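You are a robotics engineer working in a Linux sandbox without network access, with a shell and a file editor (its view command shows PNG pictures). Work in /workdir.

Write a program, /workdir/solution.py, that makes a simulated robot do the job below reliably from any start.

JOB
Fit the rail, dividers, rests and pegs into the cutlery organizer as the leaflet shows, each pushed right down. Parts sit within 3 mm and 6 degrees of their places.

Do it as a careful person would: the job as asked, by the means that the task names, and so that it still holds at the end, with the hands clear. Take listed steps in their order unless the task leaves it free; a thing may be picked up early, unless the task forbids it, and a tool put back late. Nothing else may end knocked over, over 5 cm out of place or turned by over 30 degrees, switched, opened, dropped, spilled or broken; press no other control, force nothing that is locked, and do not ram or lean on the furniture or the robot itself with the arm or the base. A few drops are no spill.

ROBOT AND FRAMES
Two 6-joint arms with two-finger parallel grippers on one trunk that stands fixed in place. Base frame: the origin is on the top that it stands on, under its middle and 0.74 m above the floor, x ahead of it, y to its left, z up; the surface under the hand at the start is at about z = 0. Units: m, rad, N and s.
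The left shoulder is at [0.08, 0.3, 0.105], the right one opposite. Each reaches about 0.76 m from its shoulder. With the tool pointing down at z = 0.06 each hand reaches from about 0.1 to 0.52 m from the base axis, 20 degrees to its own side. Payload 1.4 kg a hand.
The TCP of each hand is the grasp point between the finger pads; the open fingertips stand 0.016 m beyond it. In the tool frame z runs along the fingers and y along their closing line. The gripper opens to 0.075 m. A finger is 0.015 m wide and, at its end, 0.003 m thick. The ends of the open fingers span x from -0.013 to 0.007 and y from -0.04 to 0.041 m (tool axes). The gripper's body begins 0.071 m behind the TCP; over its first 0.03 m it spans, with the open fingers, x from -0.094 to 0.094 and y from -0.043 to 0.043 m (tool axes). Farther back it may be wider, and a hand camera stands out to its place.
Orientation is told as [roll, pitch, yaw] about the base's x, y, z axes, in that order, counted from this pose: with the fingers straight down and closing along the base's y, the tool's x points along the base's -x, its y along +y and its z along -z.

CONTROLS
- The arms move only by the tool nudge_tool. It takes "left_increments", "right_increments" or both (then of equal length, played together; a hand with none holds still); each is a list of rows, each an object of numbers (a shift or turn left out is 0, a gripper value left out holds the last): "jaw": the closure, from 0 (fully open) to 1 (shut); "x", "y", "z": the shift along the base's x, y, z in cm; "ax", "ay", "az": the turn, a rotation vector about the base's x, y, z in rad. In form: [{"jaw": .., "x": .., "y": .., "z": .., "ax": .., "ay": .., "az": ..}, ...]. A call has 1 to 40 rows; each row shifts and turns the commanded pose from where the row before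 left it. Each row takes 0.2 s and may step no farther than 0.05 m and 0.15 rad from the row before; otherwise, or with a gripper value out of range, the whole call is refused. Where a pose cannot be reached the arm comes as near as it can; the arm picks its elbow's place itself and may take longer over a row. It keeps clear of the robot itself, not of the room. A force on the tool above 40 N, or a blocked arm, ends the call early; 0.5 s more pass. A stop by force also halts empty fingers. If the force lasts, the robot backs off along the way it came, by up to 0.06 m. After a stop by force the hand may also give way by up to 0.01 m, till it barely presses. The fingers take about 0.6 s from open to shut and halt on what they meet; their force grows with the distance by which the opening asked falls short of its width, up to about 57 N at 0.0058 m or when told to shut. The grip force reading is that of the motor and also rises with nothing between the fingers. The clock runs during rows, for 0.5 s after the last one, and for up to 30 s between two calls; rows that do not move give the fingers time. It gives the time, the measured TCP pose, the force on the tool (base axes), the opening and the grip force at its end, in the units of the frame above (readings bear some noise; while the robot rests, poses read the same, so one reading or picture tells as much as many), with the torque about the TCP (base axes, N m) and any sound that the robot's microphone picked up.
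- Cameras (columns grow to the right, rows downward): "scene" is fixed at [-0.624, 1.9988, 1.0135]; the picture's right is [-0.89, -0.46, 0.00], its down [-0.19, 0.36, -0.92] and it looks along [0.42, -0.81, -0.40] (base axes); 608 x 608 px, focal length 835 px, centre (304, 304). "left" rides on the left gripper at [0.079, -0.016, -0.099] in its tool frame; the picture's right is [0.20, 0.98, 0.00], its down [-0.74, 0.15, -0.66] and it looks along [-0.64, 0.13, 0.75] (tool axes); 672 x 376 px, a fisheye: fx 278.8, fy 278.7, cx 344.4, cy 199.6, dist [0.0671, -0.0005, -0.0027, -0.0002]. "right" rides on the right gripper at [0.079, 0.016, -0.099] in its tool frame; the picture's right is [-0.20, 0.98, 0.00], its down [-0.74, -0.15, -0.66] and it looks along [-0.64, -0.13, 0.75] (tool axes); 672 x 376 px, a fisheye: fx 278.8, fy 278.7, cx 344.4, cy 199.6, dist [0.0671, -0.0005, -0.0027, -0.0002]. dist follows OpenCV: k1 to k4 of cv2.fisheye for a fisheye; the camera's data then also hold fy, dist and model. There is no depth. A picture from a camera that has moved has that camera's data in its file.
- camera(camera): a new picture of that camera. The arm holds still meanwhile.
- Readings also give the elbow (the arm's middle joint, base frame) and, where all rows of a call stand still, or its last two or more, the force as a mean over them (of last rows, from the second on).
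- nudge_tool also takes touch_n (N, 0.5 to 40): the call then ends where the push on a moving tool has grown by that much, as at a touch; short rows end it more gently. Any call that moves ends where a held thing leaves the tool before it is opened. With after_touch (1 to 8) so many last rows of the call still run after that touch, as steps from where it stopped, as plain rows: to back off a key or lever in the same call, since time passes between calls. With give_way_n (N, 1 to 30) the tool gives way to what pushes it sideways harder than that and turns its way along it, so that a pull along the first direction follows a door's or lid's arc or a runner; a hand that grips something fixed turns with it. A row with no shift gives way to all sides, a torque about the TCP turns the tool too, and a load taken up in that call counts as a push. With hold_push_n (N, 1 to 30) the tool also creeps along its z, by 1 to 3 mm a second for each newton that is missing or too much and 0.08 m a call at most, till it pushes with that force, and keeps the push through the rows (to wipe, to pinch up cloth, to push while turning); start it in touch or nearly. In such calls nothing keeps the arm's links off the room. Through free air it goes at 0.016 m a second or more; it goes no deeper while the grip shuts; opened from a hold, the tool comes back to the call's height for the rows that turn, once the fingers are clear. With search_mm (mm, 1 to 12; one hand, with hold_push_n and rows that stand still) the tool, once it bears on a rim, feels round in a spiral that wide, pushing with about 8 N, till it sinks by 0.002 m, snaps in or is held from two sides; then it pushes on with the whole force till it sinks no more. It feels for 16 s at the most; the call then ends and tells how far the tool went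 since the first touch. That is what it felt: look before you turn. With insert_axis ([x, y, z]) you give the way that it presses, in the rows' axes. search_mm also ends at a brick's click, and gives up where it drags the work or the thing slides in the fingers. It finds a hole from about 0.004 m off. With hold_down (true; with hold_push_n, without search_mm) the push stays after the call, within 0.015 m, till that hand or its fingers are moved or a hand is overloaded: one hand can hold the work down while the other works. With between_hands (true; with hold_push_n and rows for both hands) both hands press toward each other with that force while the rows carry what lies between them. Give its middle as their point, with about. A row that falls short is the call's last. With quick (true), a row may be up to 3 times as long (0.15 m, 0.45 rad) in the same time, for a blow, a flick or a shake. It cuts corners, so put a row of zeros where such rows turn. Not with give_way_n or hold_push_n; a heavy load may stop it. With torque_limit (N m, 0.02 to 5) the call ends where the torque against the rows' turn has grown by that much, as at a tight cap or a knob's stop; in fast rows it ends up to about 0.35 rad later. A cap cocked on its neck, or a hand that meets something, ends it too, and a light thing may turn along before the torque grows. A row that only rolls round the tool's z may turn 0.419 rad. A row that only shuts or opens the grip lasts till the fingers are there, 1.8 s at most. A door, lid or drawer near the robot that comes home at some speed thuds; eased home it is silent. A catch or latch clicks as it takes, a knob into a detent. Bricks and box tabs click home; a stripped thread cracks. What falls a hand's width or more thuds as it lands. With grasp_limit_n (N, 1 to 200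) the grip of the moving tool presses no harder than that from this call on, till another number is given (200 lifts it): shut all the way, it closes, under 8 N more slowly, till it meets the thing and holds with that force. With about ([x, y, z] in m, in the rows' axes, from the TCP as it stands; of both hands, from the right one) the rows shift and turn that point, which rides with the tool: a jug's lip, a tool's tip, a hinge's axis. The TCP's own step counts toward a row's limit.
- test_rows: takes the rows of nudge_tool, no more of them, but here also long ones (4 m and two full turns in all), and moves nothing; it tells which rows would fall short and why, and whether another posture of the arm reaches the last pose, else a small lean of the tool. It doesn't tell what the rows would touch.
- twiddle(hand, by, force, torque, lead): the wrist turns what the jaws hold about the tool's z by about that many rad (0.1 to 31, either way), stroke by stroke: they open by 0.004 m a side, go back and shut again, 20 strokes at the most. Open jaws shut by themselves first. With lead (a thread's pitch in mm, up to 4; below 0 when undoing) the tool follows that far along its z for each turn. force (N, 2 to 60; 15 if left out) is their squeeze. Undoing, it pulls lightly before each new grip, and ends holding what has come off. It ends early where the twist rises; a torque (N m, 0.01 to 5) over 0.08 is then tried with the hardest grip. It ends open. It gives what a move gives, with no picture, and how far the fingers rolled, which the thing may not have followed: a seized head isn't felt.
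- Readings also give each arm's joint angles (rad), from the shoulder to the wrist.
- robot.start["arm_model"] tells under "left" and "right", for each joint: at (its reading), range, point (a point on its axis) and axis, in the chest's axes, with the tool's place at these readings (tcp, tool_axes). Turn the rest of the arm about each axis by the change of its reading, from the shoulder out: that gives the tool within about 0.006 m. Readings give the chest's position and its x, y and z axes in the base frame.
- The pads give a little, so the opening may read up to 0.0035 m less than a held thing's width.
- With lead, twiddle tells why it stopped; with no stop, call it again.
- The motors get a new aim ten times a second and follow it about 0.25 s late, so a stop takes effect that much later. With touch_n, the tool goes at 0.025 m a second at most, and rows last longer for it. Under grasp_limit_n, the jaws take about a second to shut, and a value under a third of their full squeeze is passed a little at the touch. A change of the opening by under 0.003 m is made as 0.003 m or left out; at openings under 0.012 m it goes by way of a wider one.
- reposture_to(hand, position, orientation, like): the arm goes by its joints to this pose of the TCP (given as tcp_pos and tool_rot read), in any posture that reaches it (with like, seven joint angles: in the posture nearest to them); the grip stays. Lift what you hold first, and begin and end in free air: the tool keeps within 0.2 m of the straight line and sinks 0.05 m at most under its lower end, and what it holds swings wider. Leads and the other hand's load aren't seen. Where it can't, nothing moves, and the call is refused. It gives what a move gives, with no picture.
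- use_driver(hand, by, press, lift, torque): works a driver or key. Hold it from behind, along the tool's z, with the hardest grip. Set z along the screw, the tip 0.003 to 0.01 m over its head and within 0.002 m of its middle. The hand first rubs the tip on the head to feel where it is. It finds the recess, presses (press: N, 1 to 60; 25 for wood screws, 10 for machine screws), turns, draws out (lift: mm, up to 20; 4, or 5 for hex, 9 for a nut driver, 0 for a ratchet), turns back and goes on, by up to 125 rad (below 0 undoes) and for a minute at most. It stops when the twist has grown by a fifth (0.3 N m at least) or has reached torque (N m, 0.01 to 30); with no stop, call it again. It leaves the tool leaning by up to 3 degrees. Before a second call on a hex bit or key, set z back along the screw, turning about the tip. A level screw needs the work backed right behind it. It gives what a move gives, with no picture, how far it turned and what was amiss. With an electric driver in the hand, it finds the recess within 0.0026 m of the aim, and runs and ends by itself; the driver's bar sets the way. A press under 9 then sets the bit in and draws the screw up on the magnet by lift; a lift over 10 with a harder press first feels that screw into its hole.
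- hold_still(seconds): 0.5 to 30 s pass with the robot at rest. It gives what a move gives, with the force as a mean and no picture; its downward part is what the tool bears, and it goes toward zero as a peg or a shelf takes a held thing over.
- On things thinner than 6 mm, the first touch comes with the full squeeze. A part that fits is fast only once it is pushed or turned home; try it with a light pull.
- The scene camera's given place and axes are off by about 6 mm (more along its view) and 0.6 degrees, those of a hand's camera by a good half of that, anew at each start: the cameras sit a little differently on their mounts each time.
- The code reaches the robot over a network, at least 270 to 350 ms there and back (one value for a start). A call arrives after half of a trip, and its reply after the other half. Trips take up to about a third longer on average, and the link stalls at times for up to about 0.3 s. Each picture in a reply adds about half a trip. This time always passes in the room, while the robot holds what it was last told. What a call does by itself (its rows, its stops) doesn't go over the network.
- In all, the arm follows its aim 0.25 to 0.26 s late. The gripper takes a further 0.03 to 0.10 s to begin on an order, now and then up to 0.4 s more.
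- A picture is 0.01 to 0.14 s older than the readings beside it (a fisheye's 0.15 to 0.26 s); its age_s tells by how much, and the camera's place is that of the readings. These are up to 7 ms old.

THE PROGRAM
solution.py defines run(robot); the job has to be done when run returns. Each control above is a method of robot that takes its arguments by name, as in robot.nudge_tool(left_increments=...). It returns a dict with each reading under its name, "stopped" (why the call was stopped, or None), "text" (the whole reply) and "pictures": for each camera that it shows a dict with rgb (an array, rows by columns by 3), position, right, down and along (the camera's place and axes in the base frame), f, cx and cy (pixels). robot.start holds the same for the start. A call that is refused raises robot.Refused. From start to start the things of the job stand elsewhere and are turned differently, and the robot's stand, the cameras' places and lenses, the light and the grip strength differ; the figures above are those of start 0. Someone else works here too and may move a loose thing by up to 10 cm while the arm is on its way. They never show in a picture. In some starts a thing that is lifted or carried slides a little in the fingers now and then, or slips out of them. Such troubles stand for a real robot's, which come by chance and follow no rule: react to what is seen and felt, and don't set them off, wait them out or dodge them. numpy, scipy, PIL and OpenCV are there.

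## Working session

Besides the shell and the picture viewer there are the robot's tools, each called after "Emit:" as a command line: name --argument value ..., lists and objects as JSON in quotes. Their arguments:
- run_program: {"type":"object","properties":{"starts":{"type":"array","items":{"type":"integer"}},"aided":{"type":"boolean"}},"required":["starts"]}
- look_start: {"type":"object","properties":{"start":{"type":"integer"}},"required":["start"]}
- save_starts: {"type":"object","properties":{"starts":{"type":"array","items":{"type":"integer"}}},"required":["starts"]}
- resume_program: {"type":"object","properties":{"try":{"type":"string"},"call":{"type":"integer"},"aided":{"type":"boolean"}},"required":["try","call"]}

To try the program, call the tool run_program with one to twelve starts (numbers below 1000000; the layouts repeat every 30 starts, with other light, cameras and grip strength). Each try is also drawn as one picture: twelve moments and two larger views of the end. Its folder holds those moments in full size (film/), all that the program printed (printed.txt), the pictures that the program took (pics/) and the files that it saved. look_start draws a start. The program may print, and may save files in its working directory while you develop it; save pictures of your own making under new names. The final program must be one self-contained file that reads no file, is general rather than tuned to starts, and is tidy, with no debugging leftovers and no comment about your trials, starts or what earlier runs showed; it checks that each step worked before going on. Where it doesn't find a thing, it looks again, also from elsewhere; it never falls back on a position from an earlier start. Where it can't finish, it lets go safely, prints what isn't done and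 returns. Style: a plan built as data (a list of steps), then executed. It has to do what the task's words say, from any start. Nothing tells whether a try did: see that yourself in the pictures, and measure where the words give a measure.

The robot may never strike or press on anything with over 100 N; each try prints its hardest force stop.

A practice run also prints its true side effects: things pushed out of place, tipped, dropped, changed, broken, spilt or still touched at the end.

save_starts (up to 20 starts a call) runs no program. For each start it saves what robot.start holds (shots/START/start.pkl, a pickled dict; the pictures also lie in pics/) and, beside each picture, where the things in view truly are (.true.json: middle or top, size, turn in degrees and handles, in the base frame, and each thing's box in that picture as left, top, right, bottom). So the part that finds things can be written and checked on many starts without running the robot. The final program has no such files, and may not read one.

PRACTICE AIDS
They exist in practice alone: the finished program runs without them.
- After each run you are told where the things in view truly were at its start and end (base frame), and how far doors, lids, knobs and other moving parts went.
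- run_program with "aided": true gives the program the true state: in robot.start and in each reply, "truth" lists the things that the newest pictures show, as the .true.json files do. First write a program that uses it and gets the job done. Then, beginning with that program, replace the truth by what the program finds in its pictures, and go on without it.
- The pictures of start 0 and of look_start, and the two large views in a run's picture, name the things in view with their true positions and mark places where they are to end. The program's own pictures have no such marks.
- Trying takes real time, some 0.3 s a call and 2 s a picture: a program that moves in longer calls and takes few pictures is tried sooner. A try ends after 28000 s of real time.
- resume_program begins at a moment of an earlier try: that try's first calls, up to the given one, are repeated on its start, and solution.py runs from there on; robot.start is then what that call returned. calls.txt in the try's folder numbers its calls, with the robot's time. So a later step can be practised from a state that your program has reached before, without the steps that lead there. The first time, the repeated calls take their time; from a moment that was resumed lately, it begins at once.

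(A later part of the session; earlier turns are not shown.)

```bash
cd /workdir; cat src/c_vision.py src/d_belief.py
```

```text
# ---------------------------------------------------------------- pictures

TONES = ("wood", "cherry", "walnut", "dark")
PLAIN = 50  # a thing with fewer edge points in a picture than this is as good as hidden
FINGER_TIP = np.array([(7, 0, 16), (7, 2.8, 16), (-5, 0, 16), (-5, 2.8, 16), (-19, 0, 2), (-19, 2, 2),
                       (7, 0, -12), (7, 7.3, -12), (-28, 0, -12), (-28, 3, -12)]) * MM
FINGER_ROOT = np.array([(7, 0, -12), (7, 7.3, -12), (-28, 0, -12), (-28, 3, -12), (7, 24, -50), (7, 0, -50),
                        (7, 25, -66), (7, 0, -66), (-75, 0, -66), (-75, 10, -66)]) * MM
PALM = np.array([(x, y, z) for x in (7, -90) for y in (-48, 48) for z in (-66, -100)]) * MM

# Weights on log red, green, blue and 1: one tells cherry from its surroundings, three tell walnut from wood, table and cherry.
CHERRY = np.array([2.3, -2.6, 0.5, 0])
WALNUT = np.array([(1.48, -2.91, 1.26, 0.014), (1.84, -2.85, 0.88, -0.21), (0.31, -2.86, 1.99, 0.58)])


class Picture:
    """One camera picture, with the channels and the edge search that the fits need."""

    def __init__(self, data):
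        self.rgb = np.asarray(data["rgb"]).astype(np.float32)
        self.size = np.array(self.rgb.shape[1::-1])
        self.focal = np.array([data["f"], data.get("fy", data["f"])])
        self.centre = np.array([data["cx"], data["cy"]])
        self.dist = data.get("dist")
        self.given = pose(data["position"], np.stack([data["right"], data["down"], data["along"]], 1))
        self.blind = cv2.dilate((cv2.blur(self.rgb.max(2), (5, 5)) < 6).astype(np.uint8), np.ones((9, 9), np.uint8))
        self._slopes = {}

    def _bend(self, angle):
        if self.dist is None:
            return np.tan(np.minimum(angle, 1.4))
        square, k = np.minimum(angle, 1.6) ** 2, self.dist
        return angle * (1 + square * (k[0] + square * (k[1] + square * (k[2] + square * k[3]))))

    def project(self, points):
        radius = np.maximum(np.hypot(points[..., 0], points[..., 1]), 1e-12)
        scale = self._bend(np.arctan2(radius, points[..., 2])) / radius
        return points[..., :2] * scale[..., None] * self.focal + self.centre

    def rays(self, pixels):
        offset = (np.asarray(pixels) - self.centre) / self.focal
        radius = np.maximum(np.linalg.norm(offset, axis=-1), 1e-12)
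        table = np.linspace(0, 1.4, 700)
        angle = np.interp(radius, self._bend(table), table)
        return np.concatenate([offset * (np.sin(angle) / radius)[..., None], np.cos(angle)[..., None]], -1)

    def cover_gripper(self, mount, opening):
        """Mark the pixels that the hand itself fills; `mount` is the camera's pose in the tool frame."""
        pieces = [(piece + (0, opening / 2, 0)) * (1, side, 1) for piece in (FINGER_TIP, FINGER_ROOT) for side in (-1, 1)]
        mask = np.zeros_like(self.blind)
        for piece in pieces + [PALM]:
            for a, b, c in itertools.combinations(carry(inverse(mount), piece), 3):
                sides = np.linspace([a, b, c], [b, c, a], 5, axis=1).reshape(-1, 3)
                cv2.fillPoly(mask, [np.rint(self.project(sides)).astype(np.int32)], 1)
        self.blind |= cv2.dilate(mask, cv2.getStructuringElement(cv2.MORPH_ELLIPSE, (7, 7)))
        self._slopes.clear()

    def open_at(self, pixels):
        inside = ((pixels > 3) & (pixels < self.size - 4)).all(-1)
        column, row = np.where(inside[..., None], pixels, 0).round().astype(int).T
        return inside & (self.blind[row, column] == 0).T

    def levels(self):
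        """Log-scale pictures, one below the other, in which each of the TONES is bright."""
        logs = np.dstack([np.log((self.rgb + 8) / 64), np.ones_like(self.blind)])
        return np.vstack([np.log(np.maximum(self.rgb @ (1, 0, -0.3), 0) + 15), logs @ CHERRY, (logs @ WALNUT.T).min(2),
                          -np.log(self.rgb.max(2) + 15)]).astype(np.float32)

    def layer(self, tone):
        return np.split(self.levels, len(TONES))[TONES.index(tone)]

    def slopes(self, blur):
        """Direction of the levels' slope at each pixel, with a length near 1 at clear edges."""
        if blur not in self._slopes:
            known = np.tile(1 - self.blind.astype(np.float32), (len(TONES), 1))
            smooth = cv2.GaussianBlur(self.levels * known, (0, 0), blur) / (cv2.GaussianBlur(known, (0, 0), blur) + 1e-4)
            across, down = (cv2.Sobel(smooth, -1, k, 1 - k) * known * (0.3 * blur) for k in (1, 0))
            length = np.sqrt(across ** 2 + down ** 2 + 0.12 ** 2)
            self._slopes[blur] = cv2.merge([across / length, down / length])
        return self._slopes[blur]

    def find_edges(self, pixels, normals, signed, layer, reach):
        """For each point, the offset along its normal to the likeliest edge, and how clear that is (0 to 1)."""
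        step = 0.25 if reach < 3 else 0.5
        offsets = np.arange(-reach - 1.5, reach + 1.6, step, dtype=np.float32)
        line = pixels[:, None].astype(np.float32) + offsets[:, None] * normals[:, None].astype(np.float32)
        along = (normals[:, None, ::-1] * (1, -1)).astype(np.float32)
        colour = sum(cv2.remap(self.rgb, line + k * along, None, cv2.INTER_CUBIC) for k in (-1.2, 0, 1.2)) / 3
        level = cv2.remap(self.levels, line + layer[:, None], None, cv2.INTER_LINEAR)
        span = round(1.5 / step)
        change = np.linalg.norm(colour[:, span:] - colour[:, :-span], axis=2)
        contrast = change / (np.linalg.norm(colour[:, span:] + colour[:, :-span], axis=2) / 2 + 40)
        wrong_way = signed[:, None] & (level[:, span:] - level[:, :-span] < -0.02)
        offsets = (offsets[span:] + offsets[:-span])[1:-1] / 2
        before, peak, after = change[:, :-2], change[:, 1:-1], change[:, 2:]
        clear = np.clip((contrast[:, 1:-1] - 0.025) / 0.06, 0, 1) * (peak >= before) * (peak > after)
        clear *= np.where(wrong_way[:, 1:-1], 0.15, 1) * np.sqrt(peak / (peak.max(1, keepdims=True) + 1e-6))
        best = np.arange(len(pixels)), (clear * np.exp(-0.5 * (offsets / (0.7 * reach)) ** 2)).argmax(1)
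        vertex = 0.5 * (before - after)[best] / np.minimum((before - 2 * peak + after)[best], -1e-6)
        return offsets[best[1]] + step * np.clip(vertex, -1, 1), clear[best]


class Fit:
    """A model's pose in the camera's frame, how well the picture bears it out, and how sharp it is."""

    def __init__(self, frame, support=0.0, count=0, information=np.zeros((6, 6)), cost=0.0):
        self.frame, self.support, self.count, self.information, self.cost = frame, support, count, information, cost

    @property
    def merit(self):
        return self.support * self.count / (self.count + 15) - 0.004 * self.cost

    @property
    def sure(self):
        return self.support > 0.85 and self.cost < 12

    def beats(self, other):
        return self.count > PLAIN and self.merit > max(other.merit + 0.025 + 5.5 / self.count, 0.48)


class Contour:
    """The visible edge points of a model at one pose, spaced evenly in the picture.

    A model is a list of (shape, pose in the model's frame). `screens` are the other solids
    that may hide it, as (shape, pose in the camera's frame).
    """

    def __init__(self, picture, model, frame, up, screens, limit):
        self.picture = picture
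        pieces = []
        for shape, local in model:
            back = inverse(frame @ local)
            places, steps, bright = shape.outline(back[:3, 3], back[:3, :3] @ up)
            pieces.append((carry(local, places), steps @ local[:3, :3].T, bright @ local[:3, :3].T,
                           np.full(len(places), TONES.index(shape.tone))))
        places, steps, bright, tones = map(np.concatenate, zip(*pieces))
        points = carry(frame, places)
        pixels = picture.project(points)
        lengths = np.linalg.norm(picture.project(points + steps @ frame[:3, :3].T) - pixels, axis=1)
        lengths *= picture.open_at(pixels) & (points[:, 2] > 0.02)
        keep = self._thin(lengths, max(1.5, lengths.sum() / (2.5 * limit)))
        for shape, where in [(shape, frame @ local) for shape, local in model] + list(screens):
            back = inverse(where)
            keep = keep[~shape.hides(carry(back, points[keep]), back[:3, 3])]
        keep = keep[self._thin(np.ones(len(keep)), max(1, len(keep) / limit))]
        self.places, self.steps, self.bright = places[keep], steps[keep], bright[keep]
        self.signed = self.bright.any(1)
        self.layer = (tones[keep, None] * (0, picture.size[1])).astype(np.float32)

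    @staticmethod
    def _thin(lengths, spacing):
        return np.flatnonzero(np.diff(np.floor(np.cumsum(lengths) / spacing), prepend=0))

    def at(self, frame):
        """Pixels, their normals toward the bright side, and the pixels' change with a twist of the pose."""
        points = carry(frame, self.places)
        pixels = self.picture.project(points)
        by_shift = np.stack([(self.picture.project(points + 1e-5 * way) - pixels) / 1e-5 for way in np.eye(3)], 2)
        in_picture = by_shift @ frame[:3, :3]
        normals = unit(np.einsum("nij,nj->ni", in_picture, self.steps))[:, ::-1] * (1, -1)
        normals[np.einsum("ni,nij,nj->n", normals, in_picture, self.bright) < 0] *= -1
        return pixels, normals, np.concatenate([np.cross(points[:, None], by_shift), by_shift], 2)


def fit_model(picture, model, guess, doubt, up, screens=(), draws=4000, starts=5):
    """Fit the model near `guess` (covariance `doubt`); all poses and `up` are in the camera's frame."""
    contour = Contour(picture, model, guess, up, screens, 260)
    if len(contour.places) < 12:
        return Fit(guess)
    doubt = doubt + 1e-12 * np.eye(6)
    fits = [refine(picture, model, start, guess, doubt, up, screens, (5, 3, 2), 300)
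            for start in rough_poses(picture, contour, guess, doubt, draws, starts)]
    best = max(fits, key=lambda fit: fit.merit)
    return refine(picture, model, best.frame, guess, doubt, up, screens, (2, 1.5, 1.2), 900)


def distinct(trials, values, gauge, count, apart):
    """The best few trials that lie this far apart, by the given gauge."""
    chosen = []
    while len(chosen) < count and np.isfinite(values.max()):
        chosen.append(trials[values.argmax()])
        gaps = trials - chosen[-1]
        values = np.where(((gaps @ gauge) * gaps).sum(1) > apart ** 2, values, -np.inf)
    return np.array(chosen)


def rough_poses(picture, contour, guess, doubt, draws, starts):
    """Try many poses on the blurred picture and give the best few that differ."""
    pixels, normals, motion = contour.at(guess)
    root = np.linalg.cholesky(doubt)
    motion = (motion @ root).reshape(-1, 6).astype(np.float32)
    gauge = motion.T @ motion / len(pixels)
    random = np.random.default_rng(1)

    def scores(trials, blur):
        moved = (trials.astype(np.float32) @ motion.T).reshape(len(trials), -1, 2) + pixels.astype(np.float32)
        np.clip(moved[..., 1], 0, picture.size[1] - 1, out=moved[..., 1])
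        slope = cv2.remap(picture.slopes(blur), moved + contour.layer, None, cv2.INTER_NEAREST)
        across = slope[..., 0] * normals[:, 0].astype(np.float32) + slope[..., 1] * normals[:, 1].astype(np.float32)
        return (across * np.where(contour.signed, abs(across), 0.5 * across)).mean(1) - 0.003 * (trials ** 2).sum(1)

    if np.trace(gauge) < 2 ** 2:
        return [guess]
    trials = 1.2 * random.standard_normal((draws, 6))
    trials[0] = 0
    leaders = distinct(trials, scores(trials, 3.5 if np.trace(gauge) > 8 ** 2 else 2), gauge, 4 * starts, 4)
    for blur, width in ((3.5, 2.5), (2, 1.5), (2, 1), (1.2, 0.7)):
        near = np.linalg.cholesky(np.linalg.inv(gauge / width ** 2 + 2 * np.eye(6)))
        trials = leaders[:, None] + random.standard_normal((len(leaders), 60, 6)) @ near.T
        trials[:, 0] = leaders
        values = scores(trials.reshape(-1, 6), blur).reshape(len(leaders), -1)
        leaders = trials[np.arange(len(leaders)), values.argmax(1)]
    return [untwist(root @ trial) @ guess for trial in distinct(leaders, values.max(1), gauge, starts, 2.5)]


def refine(picture, model, frame, guess, doubt, up, screens, reaches, limit):
    """Pull the pose onto the nearest edges, by robust least squares.

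    A seventh unknown lets all edges lie a little toward their bright side, as bevels and blur make them seem to.
    """
    contour = Contour(picture, model, frame, up, screens, limit)
    if len(contour.places) < 12:
        return Fit(frame)
    prior, bias = np.eye(7), 0.0
    prior[:6, :6] = np.linalg.inv(doubt)
    for reach in reaches:
        pixels, normals, motion = contour.at(frame)
        rows = np.einsum("ni,nij->nj", normals, motion)
        per_mm = np.linalg.norm(rows[:, 3:], axis=1) * MM
        rows = np.column_stack([rows, contour.signed * np.hypot(0.2, 0.1 * per_mm)])
        offsets, clear = picture.find_edges(pixels + bias * rows[:, 6:] * normals, normals, contour.signed, contour.layer, reach)
        away, step, width = np.append(twist(frame @ inverse(guess)), bias), np.zeros(7), np.hypot(0.3 * reach, 0.2 * per_mm)
        for _ in range(5):
            weights = min(1.4, 140 / len(pixels)) * clear * (width / (width ** 2 + (offsets - rows @ step) ** 2)) ** 2
            information = rows.T @ (rows * weights[:, None])
            step = np.linalg.solve(information + prior, rows.T @ (weights * offsets) - prior @ away)
        frame, bias = untwist(step[:6]) @ frame, bias + step[6]
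    closeness = np.exp(-0.5 * (offsets - rows @ step) ** 2 / (0.55 ** 2 + (0.2 * per_mm) ** 2))
    support = np.average(np.minimum(2 * clear, 1) * closeness, weights=np.where(contour.signed, 1, 0.6))
    information -= np.outer(information[6], information[6]) / (information[6, 6] + 1)
    return Fit(frame, support, len(pixels), information[:6, :6], (away + step) @ prior @ (away + step))

# ---------------------------------------------------------------- what is known

class Belief:
    """One Kalman filter over the pose errors of all nodes: arm joints, cameras and things."""

    def __init__(self):
        self.nodes, self.covariance = [], np.zeros((0, 0))

    def relation(self, viewer, node):
        """The node's pose in the viewer's frame, and how its twist there depends on the errors."""
        back = inverse(viewer.frame)
        return back @ node.frame, adjoint(back) @ (node.jacobian() - viewer.jacobian())

    def save(self):
        return self.covariance.copy(), [dict(vars(node)) for node in self.nodes]

    def restore(self, saved):
        self.covariance, states = saved
        for node, state in zip(self.nodes, states):
            vars(node).update(state)

    def doubt(self, jacobian):
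        return jacobian @ self.covariance @ jacobian.T

    def absorb(self, jacobian, doubt, step, information):
        """Take in a fit that moved by `step` from a guess with covariance `doubt`."""
        link = self.covariance @ jacobian.T
        corrections = link @ np.linalg.solve(doubt, step)
        self.covariance -= link @ np.linalg.solve(np.eye(6) + information @ doubt, information) @ link.T
        self.covariance = (self.covariance + self.covariance.T) / 2
        for node in self.nodes:
            node.error = node.error @ untwist(corrections[node.slots])


class Node:
    """A frame that hangs on a parent frame by a nominal pose and an estimated error."""

    def __init__(self, belief, parent, local, doubt):
        self.belief, self.slots = belief, slice(6 * len(belief.nodes), 6 * len(belief.nodes) + 6)
        belief.nodes.append(self)
        belief.covariance = np.pad(belief.covariance, (0, 6))
        self.put(parent, local, doubt)

    @property
    def own(self):
        return self.local @ self.error

    @property
    def frame(self):
        return self.own if self.parent is None else self.parent.frame @ self.own

    def jacobian(self):
        result = np.zeros((6, len(self.belief.covariance))) if self.parent is None else self.parent.jacobian()
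        result[:, self.slots] += adjoint(self.frame)
        return result

    def put(self, parent, local, doubt):
        """Forget what was known of this node and start from a new guess."""
        self.parent, self.local, self.error = parent, local, np.eye(4)
        self.fade(0, doubt)

    def fade(self, kept, doubt):
        """Let the error drift: keep this share of it, and fill its covariance up toward `doubt`."""
        self.error = untwist(kept * twist(self.error))
        self.belief.covariance[self.slots] *= kept
        self.belief.covariance[:, self.slots] *= kept
        self.blur((1 - kept ** 2) * doubt)

    def blur(self, doubt):
        self.belief.covariance[self.slots, self.slots] += doubt


class Thing(Node):
    """A solid on the table, in a fixture or in a hand."""

    def __init__(self, belief, name, shape, parent, local, doubt):
        super().__init__(belief, parent, local, doubt)
        self.name, self.shape = name, shape

    def balls_in(self, frame):
        return np.hstack([carry(inverse(frame) @ self.frame, self.shape.balls[:, :3]), self.shape.balls[:, 3:]])
```

```bash
cd /workdir; cat src/e_hand.py src/f_room.py
```

```text
# ---------------------------------------------------------------- arms

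UPPER_ARM, FOREARM, WRIST, TOOL = 0.264, (0.245, 0.06), 0.074, np.array([0.044, 0, 0.1663])
DOWN = pose(turn=np.diag([-1.0, 1.0, -1.0]))
FLANGE = DOWN @ pose(TOOL)
JOINT_AXES = np.eye(3)[[2, 1, 1, 1, 0, 2]]
JOINT_SPINS = np.array([np.pad(skew(axis), (0, 1)) for axis in JOINT_AXES])
JOINT_PLACES = np.array([shift(), shift(0.02), shift(z=UPPER_ARM), shift(FOREARM[0], 0, FOREARM[1]), shift(z=-WRIST), shift()])
JOINT_DOUBTS = (1.0, 1.2, 1.2, 3.0, 1.5, 1.5)
STRAIGHT_ELBOW = math.atan2(FOREARM[1], FOREARM[0]) - math.pi / 2
WANDER = spread(0.25, 1.0)
FULL_OPENING = 75.5 * MM
MOST_TRIM = np.array([0.02, 0.04, 0.06, 0.04, 0.025, 0.025])

# A tremor of the joints that hardly moves the TCP, but keeps their friction from holding the tool off its way.
TREMOR = np.array([0.008, 0.014, -0.014, 0.014, -0.014, -0.014])

# Balls (x, y, z, radius) that outline a finger, the gripper's body and the camera, in the tool frame.
FINGER_BALLS = MM * np.vstack([
    along([(6, 1.5, 15, 1.4), (6, 6, -12, 1.5), (6, 10, -20, 2), (5, 22, -50, 3), (5, 23, -64, 4)], 6),
    along([(6, 1.5, -4, 1.5), (5, 3, -60, 3)], 9),
    along([(-3.6, 1.5, 15, 1.4), (-17.5, 1.5, 1, 1.5), (-29.5, 3, -17, 2), (-44, 5, -31, 3), (-64, 7, -48, 4),
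           (-92, 9, -66, 5)], 7),
    along([(-8, 4, -4, 1.5), (-12, 8, -22, 2), (-28, 15, -50, 4)], 9)])
BODY_BALLS = MM * np.vstack([
    along([(6, -40, -72, 8), (-96, -40, -72, 8), (-96, 40, -72, 8), (6, 40, -72, 8), (6, -40, -72, 8)], 18),
    [(x, y, -86, 24) for x in (-78, -44, -10) for y in (-25, 0, 25)],
    [(-43, 0, z, 38) for z in (-115, -145, -175)]])
CAMERA_BALLS = MM * np.array([(87, 16, -110, 21), (62, 12, -120, 13), (40, 9, -120, 13), (18, 6, -120, 13)])
NO_BALLS = np.zeros((0, 4))
ARM_RADIUS = 0.04


def links(joints):
    angles = np.asarray(joints)[..., None, None]
    return JOINT_PLACES + np.sin(angles) * JOINT_SPINS + (1 - np.cos(angles)) * (JOINT_SPINS @ JOINT_SPINS)


class Hand:
    """An arm with its gripper and camera.

    Joint angles are kept as turns about JOINT_AXES. A pose is "read" as the motors report it,
    or "true" as the belief has it. The robot is told only steps, and its soft joints sag, so `aim`
    holds the angles at which the arm would now rest in free air, and is trimmed by the readings.
    The kinematics take single poses or stacks of them.
    """

    def __init__(self, robot, belief, name):
        self.robot, self.name, self.side = robot, name, 1 if name == "left" else -1
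        self.foot = np.array([0.06, 0.3 * self.side, 0.105])
        ranges = np.array(robot.start["arm_model"][name]["range"])
        self.low, self.high = np.sort([self._turns(column) for column in ranges.T], axis=0)
        self.low[2] = STRAIGHT_ELBOW + 0.25
        self.chain = [Node(belief, None, pose(self.foot), spread((0.5, 1.0, 0.3), 5))]
        for axis, doubt in zip(JOINT_AXES, JOINT_DOUBTS):
            self.chain.append(Node(belief, self.chain[-1], np.eye(4), spread(axis * doubt + 0.05, 0.4)))
        self.tool = Node(belief, self.chain[-1], FLANGE, WANDER)
        mount = turn(z=-self.side * 11.67 * DEG) @ turn(y=-41.07 * DEG) @ turn(z=90 * DEG)
        self.camera = Node(belief, self.tool, shift(0.0792, -0.0163 * self.side, -0.099) @ mount, spread(0.35, (2, 2, 4.5)))
        self.home = np.array([1.15 * self.side, -0.15, 0.0, -0.4, 0.0, 0.0])
        self.joints = self.load = self.view = None
        self.take(robot.start)
        self.reset_aim()

    def _turns(self, angles):
        heading, shoulder, _, elbow, bend, swing, roll = angles
        return np.array([-self.side * heading, shoulder, elbow - math.pi / 2, bend - math.pi / 2,
                         self.side * (swing - math.pi / 2), self.side * roll])

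    def take(self, reply):
        """Follow the readings of a reply."""
        joints = self._turns(reply[self.name + "_joint angles"])
        if self.joints is not None:
            self.tool.fade(math.exp(-norm(joints - self.joints) / 0.8), WANDER)
        self.joints = joints
        for node, link in zip(self.chain[1:], links(joints)):
            node.local = link
        self.opening = reply[self.name + "_gripper_width"]
        self.force = np.array(reply[self.name + "_ft_force"])
        if norm(self.force) > 8:
            self.tool.blur(WANDER * (norm(self.force) / 12) ** 2)

    def reset_aim(self):
        self.aim, self.trim = self.joints, np.zeros(6)

    def trim_aim(self):
        """Take in what the arm falls short by in free air; the limit keeps an unseen contact from building up."""
        trim = self.trim + 0.6 * (self.joints - self.aim)
        trim /= max(1, (abs(trim) / MOST_TRIM).max())
        self.aim, self.trim = self.aim + trim - self.trim, trim

    def lag(self):
        """The twist by which the tool is off its aim, in the tool's frame."""
        return twist(inverse(self.read_pose(self.aim)) @ self.read_pose(self.joints))

    def read_pose(self, joints):
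        return functools.reduce(np.matmul, np.moveaxis(links(joints), -3, 0), pose(self.foot)) @ FLANGE

    def true_frames(self, joints):
        """The true frames of the foot, of the six joints and of the tool."""
        frames = [self.chain[0].frame]
        for node, link in zip(self.chain[1:], np.moveaxis(links(joints), -3, 0)):
            frames.append(frames[-1] @ link @ node.error)
        return frames + [frames[-1] @ FLANGE @ self.tool.error]

    def true_pose(self, joints):
        return self.true_frames(joints)[-1]

    def _joints_for(self, read):
        x, y, z = np.moveaxis(read[..., :3, 3] - read[..., :3, :3] @ TOOL - self.foot, -1, 0)
        heading = np.arctan2(y, x)
        rows = np.moveaxis((read @ DOWN)[..., :3, :3], (-2, -1), (0, 1))
        ahead, aside = np.cos(heading) * rows[0] + np.sin(heading) * rows[1], np.cos(heading) * rows[1] - np.sin(heading) * rows[0]
        pitch = np.arctan2(ahead[2], rows[2, 2])
        out, up = np.hypot(x, y) - JOINT_PLACES[1, 0, 3] + WRIST * np.sin(pitch), z + WRIST * np.cos(pitch)
        forearm = math.hypot(*FOREARM)
        bend = np.arccos(np.clip((out ** 2 + up ** 2 - UPPER_ARM ** 2 - forearm ** 2) / (2 * UPPER_ARM * forearm), -1, 1))
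        shoulder = np.arctan2(out, up) - np.arctan2(forearm * np.sin(bend), UPPER_ARM + forearm * np.cos(bend))
        elbow = bend + STRAIGHT_ELBOW
        return np.stack([heading, shoulder, elbow, pitch - shoulder - elbow,
                         np.arcsin(np.clip(-aside[2], -1, 1)), np.arctan2(aside[0], aside[1])], -1)

    def solve(self, goal):
        """Joint angles that truly bring the tool to `goal`; out of reach, their slack is negative."""
        joints = self._joints_for(goal)
        for _ in range(3):
            joints = self._joints_for(goal @ inverse(self.true_pose(joints)) @ self.read_pose(joints))
        return joints

    def reaches(self, joints):
        return ((joints > self.low) & (joints < self.high)).all(-1)

    def slack(self, joints):
        """How far the nearest joint is from its stop; a nearly straight elbow counts as one, for it is inexact."""
        return np.minimum(np.minimum(joints - self.low, self.high - joints).min(-1), 0.6 * (joints[..., 2] - self.low[2] - 0.25))

    def cramp(self, joints):
        """From 0 to 1, how likely the robot is to hold the hand back: near the arm's own foot, or swung in to the mast."""
        palm = carry(self.read_pose(joints), [(-0.02, 0, -0.045)])[..., 0, :] - self.foot * (1, 1, 0)
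        gap = np.linalg.norm(palm - np.clip(palm, (0, -0.03, 0), (0, 0.03, 0.046)), axis=-1)
        return np.maximum(np.clip((0.142 - gap) / 0.024, 0, 1), np.clip(-self.side * joints[..., 0] - 1.5, 0, 0.4))

    def balls(self, joints, opening, load):
        """Balls (x, y, z, radius) round the gripper with its load, the forearm and the upper arm."""
        frames, body = self.true_frames(joints), np.vstack([BODY_BALLS, CAMERA_BALLS * (1, -self.side, 1, 1), load])
        shut = np.vstack([FINGER_BALLS, FINGER_BALLS * (1, -1, 1, 1), body])
        sides = np.repeat([(0, 0.5, 0), (0, -0.5, 0), (0, 0, 0)], [len(FINGER_BALLS)] * 2 + [len(body)], axis=0)
        shoulder, elbow, wrist = (frame[..., :3, 3] for frame in frames[2:5])
        groups = ((carry(frames[-1], shut[:, :3] + np.multiply.outer(opening, sides)), shut[:, 3:]),
                  (np.linspace(wrist, elbow, 6, axis=-2), ARM_RADIUS), (np.linspace(elbow, shoulder, 6, axis=-2), ARM_RADIUS))
        return [np.concatenate([centres, radii + 0 * centres[..., :1]], -1) for centres, radii in groups]

    def load_balls(self):
        return NO_BALLS if self.load is None else self.load.balls_in(self.tool.frame)

    def slide_axes(self):
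        """Axes in the held part's frame whose z is the way it tends to slide: between straight out and straight down."""
        x, _, z = UP - self.tool.frame[2, :3]
        return inverse(self.load.own) @ turn(y=math.atan2(x, z))

    def nudge(self, rows, **options):
        try:
            reply = self.robot.nudge_tool(**{self.name + "_increments": rows}, **options)
        except self.robot.Refused as refusal:
            raise Trouble(f"the {self.name} arm refused to move: {refusal}") from refusal
        self.take(reply)
        if reply["stopped"] or "out of reach" in reply["text"]:
            self.reset_aim()
            raise Trouble(f"the {self.name} arm was stopped: {reply['stopped'] or 'out of reach'}")

    def play(self, path=(), jaw=None, pace=1.0, pause=0):
        """Move the aim through a list of joint angles, then stand still for `pause` rows."""
        poses = [self.read_pose(self.aim)]
        for start, end in zip([self.aim, *path], path):
            count = 1
            while True:
                steps = self.read_pose(np.linspace(start, end, count + 1))
                size = max(max(norm(b[:3, 3] - a[:3, 3]) / 0.04, norm(rotvec(b @ inverse(a))) / 0.13)
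                           for a, b in zip(steps, steps[1:])) / pace
                if size <= 1:
                    break
                count = max(count + 1, math.ceil(count * size))
            poses.extend(steps[1:])
        shifts = np.diff([np.round(frame[:3, 3] * 100, 2) for frame in poses], axis=0)  # the robot takes whole 0.1 mm
        rows = [dict(zip(("x", "y", "z", "ax", "ay", "az"), map(float, (*step, *rotvec(b @ inverse(a))))))
                for step, a, b in zip(shifts, poses, poses[1:])] + [{"x": 0.0} for _ in range(pause)]
        rows = rows or [{}]
        if jaw is not None:
            rows[0]["jaw"] = min(1.0, max(0.0, 1 - jaw / FULL_OPENING))
        for first in range(0, len(rows), 40):
            self.nudge(rows[first:first + 40])
        self.aim = path[-1] if len(path) else self.aim

    def creep(self, poses):
        """Move the tool exactly through these true poses, one to a row, with a tremor that dies away at the end."""
        path = self.solve(np.array([*poses] + [poses[-1]] * max(3, 8 - len(poses))))
        if not self.reaches(path).all():
            raise Trouble(f"the {self.name} arm is at the end of its reach")
        beats = np.arange(len(path))[::-1]
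        self.play(list(path + np.outer((-1) ** beats * np.minimum(beats / 5, 1), TREMOR)), pause=1)


# ---------------------------------------------------------------- room to move

MAST = Shape([(-38, 38, -38, 38, 0, 66), (-250, 30, -34, 34, 0, 900)], rods=[(0, 0, 52, 0, 44)])
ARM_BASE = Shape([(-38, 38, -102, 102, 0, 12), (-42, 42, -42, 42, 0, 130)])
RESTING_ARM = Shape([(-60, 50, -85, 50, 100, 450), (0, 260, 0, 500, 200, 450)])
LEAFLET = Shape([(0, 200, -320, 320, 0, 310)])
UNSEEN = Shape([(-100, 700, -900, 900, 0, 95), (530, 700, -900, 900, 0, 300),
                (-300, 0, 420, 900, 0, 900), (-300, 0, -900, -420, 0, 900)])
SURROUNDINGS = Shape([(680, 900, -1200, 1200, 0, 900), (-300, 0, 720, 1200, 0, 900), (-300, 0, -1200, -720, 0, 900)])
LEAFLET_LEAN = 26 * DEG
FAR = 0.025
BERTHS = (0.024, 0.015, 0.007)
RAISE = np.array([0, -0.8, 0.1, 0.2, 0, 0])


class Room:
    """Tells how near an arm would come to the table, the things and the robot, and finds ways round them.

    Only one arm works at a time; the other is taken to be at its home.
    """

    def __init__(self, hands, things):
        self.hands, self.things = hands, things
        self.robot = [(MAST, np.eye(4))] + [(ARM_BASE, shift(*hand.foot[:2])) for hand in hands]
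        self.fences = [(UNSEEN, np.eye(4))]
        self.random = np.random.default_rng(0)

    def solids(self, skip=()):
        return self.robot + self.fences + [(thing.shape, thing.frame) for thing in self.things if thing not in skip]

    @staticmethod
    def ball_gaps(balls, solids):
        """The gap between each ball and the nearest solid; gaps over FAR are told as FAR."""
        centres, radii = balls[..., :3], balls[..., 3]
        gaps = np.full(radii.shape, FAR)
        low, high = (centres - radii[..., None]).reshape(-1, 3).min(0), (centres + radii[..., None]).reshape(-1, 3).max(0)
        for shape, frame in solids:
            corners = carry(frame, shape.corners)
            if (corners.min(0) < high + FAR).all() and (corners.max(0) > low - FAR).all():
                gaps = np.minimum(gaps, shape.distance(carry(inverse(frame), centres), FAR + radii) - radii)
        return gaps

    def gap(self, hand, joints, opening, load=NO_BALLS, skip=()):
        """The smallest gap round the arm at each of a stack of joint angles."""
        gripper, forearm, upper_arm = hand.balls(joints, opening, load)
        balls = np.concatenate([gripper, forearm], -2)
        other_arm = RESTING_ARM, np.diag([1, -hand.side, 1, 1]) @ shift(hand.foot[0], abs(hand.foot[1]))
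        gaps = np.minimum(self.ball_gaps(balls, self.solids(skip) + [other_arm]), balls[..., 2] - balls[..., 3])
        offsets = gripper[..., None, :3] - upper_arm[..., None, :, :3]
        own = np.sqrt(np.einsum("...k,...k", offsets, offsets)).min(-1) - gripper[..., 3] - ARM_RADIUS
        return np.minimum(gaps.min(-1), own.min(-1))

    def gap_now(self, hand):
        return self.gap(hand, hand.joints, hand.opening, hand.load_balls(), [hand.load])

    def route(self, hand, goal, opening, berth):
        """Joint angles that lead to the goal with a berth that narrows only toward the ends, or None."""
        load, skip = hand.load_balls(), [hand.load]
        ends = np.array([hand.aim, goal])
        end_poses = hand.true_pose(ends)
        end_gaps = self.gap(hand, ends, opening, load, skip)
        probes = np.vstack([[(0, 0, 0), (0.09, 0, -0.11), (-0.09, 0, -0.07)], load[::max(1, len(load) // 4), :3]])

        def free(a, b):
            sweep = np.linalg.norm(np.diff(carry(hand.true_pose(np.linspace(a, b, 5)), probes), axis=0), axis=2).sum(0).max()
            steps = np.linspace(a, b, 3 + int(sweep / 0.008))
            away = np.linalg.norm(hand.true_pose(steps)[:, None, :3, 3] - end_poses[:, :3, 3], axis=2)
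            needed = np.minimum((end_gaps - 0.7 * MM + 0.25 * np.maximum(away - 0.03, 0)).min(1), berth)
            return all((self.gap(hand, steps[some], opening, load, skip) >= needed[some]).all()
                       for some in (slice(2, None, 5), slice(None)))

        if free(*ends):
            return [goal]
        trees = [[[ends[0]]], [[ends[1]]]]
        for attempt in range(300):
            side = attempt % 2
            if attempt < 8:
                stem, joints = trees[side][0], hand.solve(shift(z=0.025 * (attempt // 2 + 1)) @ end_poses[side])
            else:
                stem = trees[side][self.random.integers(len(trees[side]))]
                jump = self.random.uniform(0.03, min(0.6, 0.1 + attempt / 300)) * (RAISE + 0.5 * self.random.standard_normal(6))
                joints = np.clip(stem[-1] + jump, hand.low + 0.07, hand.high - 0.07)
            if hand.slack(joints) < 0.02 or not free(stem[-1], joints):
                continue
            trees[side].append(stem + [joints])
            partners = sorted(trees[1 - side], key=lambda branch: 0.05 * norm(branch[-1] - joints) - hand.true_pose(branch[-1])[2, 3])
            for partner in partners[:2]:
                if free(joints, partner[-1]):
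                    path = (stem + [joints] + partner[::-1])[::1 - 2 * side]
                    for k in range(len(path) - 2, 0, -1):
                        if free(path[k - 1], path[k + 1]):
                            del path[k]
                    return path[1:]
        return None

    def paced(self, hand, path, opening):
        """The path cut into steps of one row each, the shorter the nearer the arm is to something."""
        corners = np.array([hand.aim, *path])
        fine = np.vstack([np.linspace(a, b, 2 + int(norm(b - a) / 0.02))[1:] for a, b in zip(corners, corners[1:])])
        places = hand.true_pose(np.vstack([corners[:1], fine]))[:, :3, 3]
        lengths = np.maximum(np.linalg.norm(np.diff(places, axis=0), axis=1),
                             0.25 * abs(np.diff(fine, axis=0, prepend=corners[:1])).max(1))
        to_corner = np.linalg.norm(places[1:, None] - hand.true_pose(corners)[:, :3, 3], axis=2).min(1)
        strides = np.minimum(1.5 * self.gap(hand, fine, opening, hand.load_balls(), [hand.load]), 0.01 + 0.6 * to_corner)
        rows = np.append(0, np.cumsum(lengths / np.clip(strides, 0.007, 0.035)))
        marks = np.linspace(0, rows[-1], math.ceil(rows[-1]) + 1)[1:]
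        return list(np.stack([np.interp(marks, rows, column) for column in np.vstack([corners[:1], fine]).T], 1))

    def travel(self, hand, goal, jaw=None):
        """Take the arm to these joint angles, after the other has gone home."""
        for other in self.hands:
            if other is not hand and goal is not hand.home and norm(other.aim - other.home) > 0.12:
                self.travel(other, other.home)
        opening = max(hand.opening, jaw or 0)
        for berth in BERTHS:
            path = self.route(hand, goal, opening, berth)
            if path:
                hand.play(self.paced(hand, path, opening), jaw=jaw, pause=2)
                return hand.reset_aim()
        raise Trouble(f"no free way for the {hand.name} arm")
```

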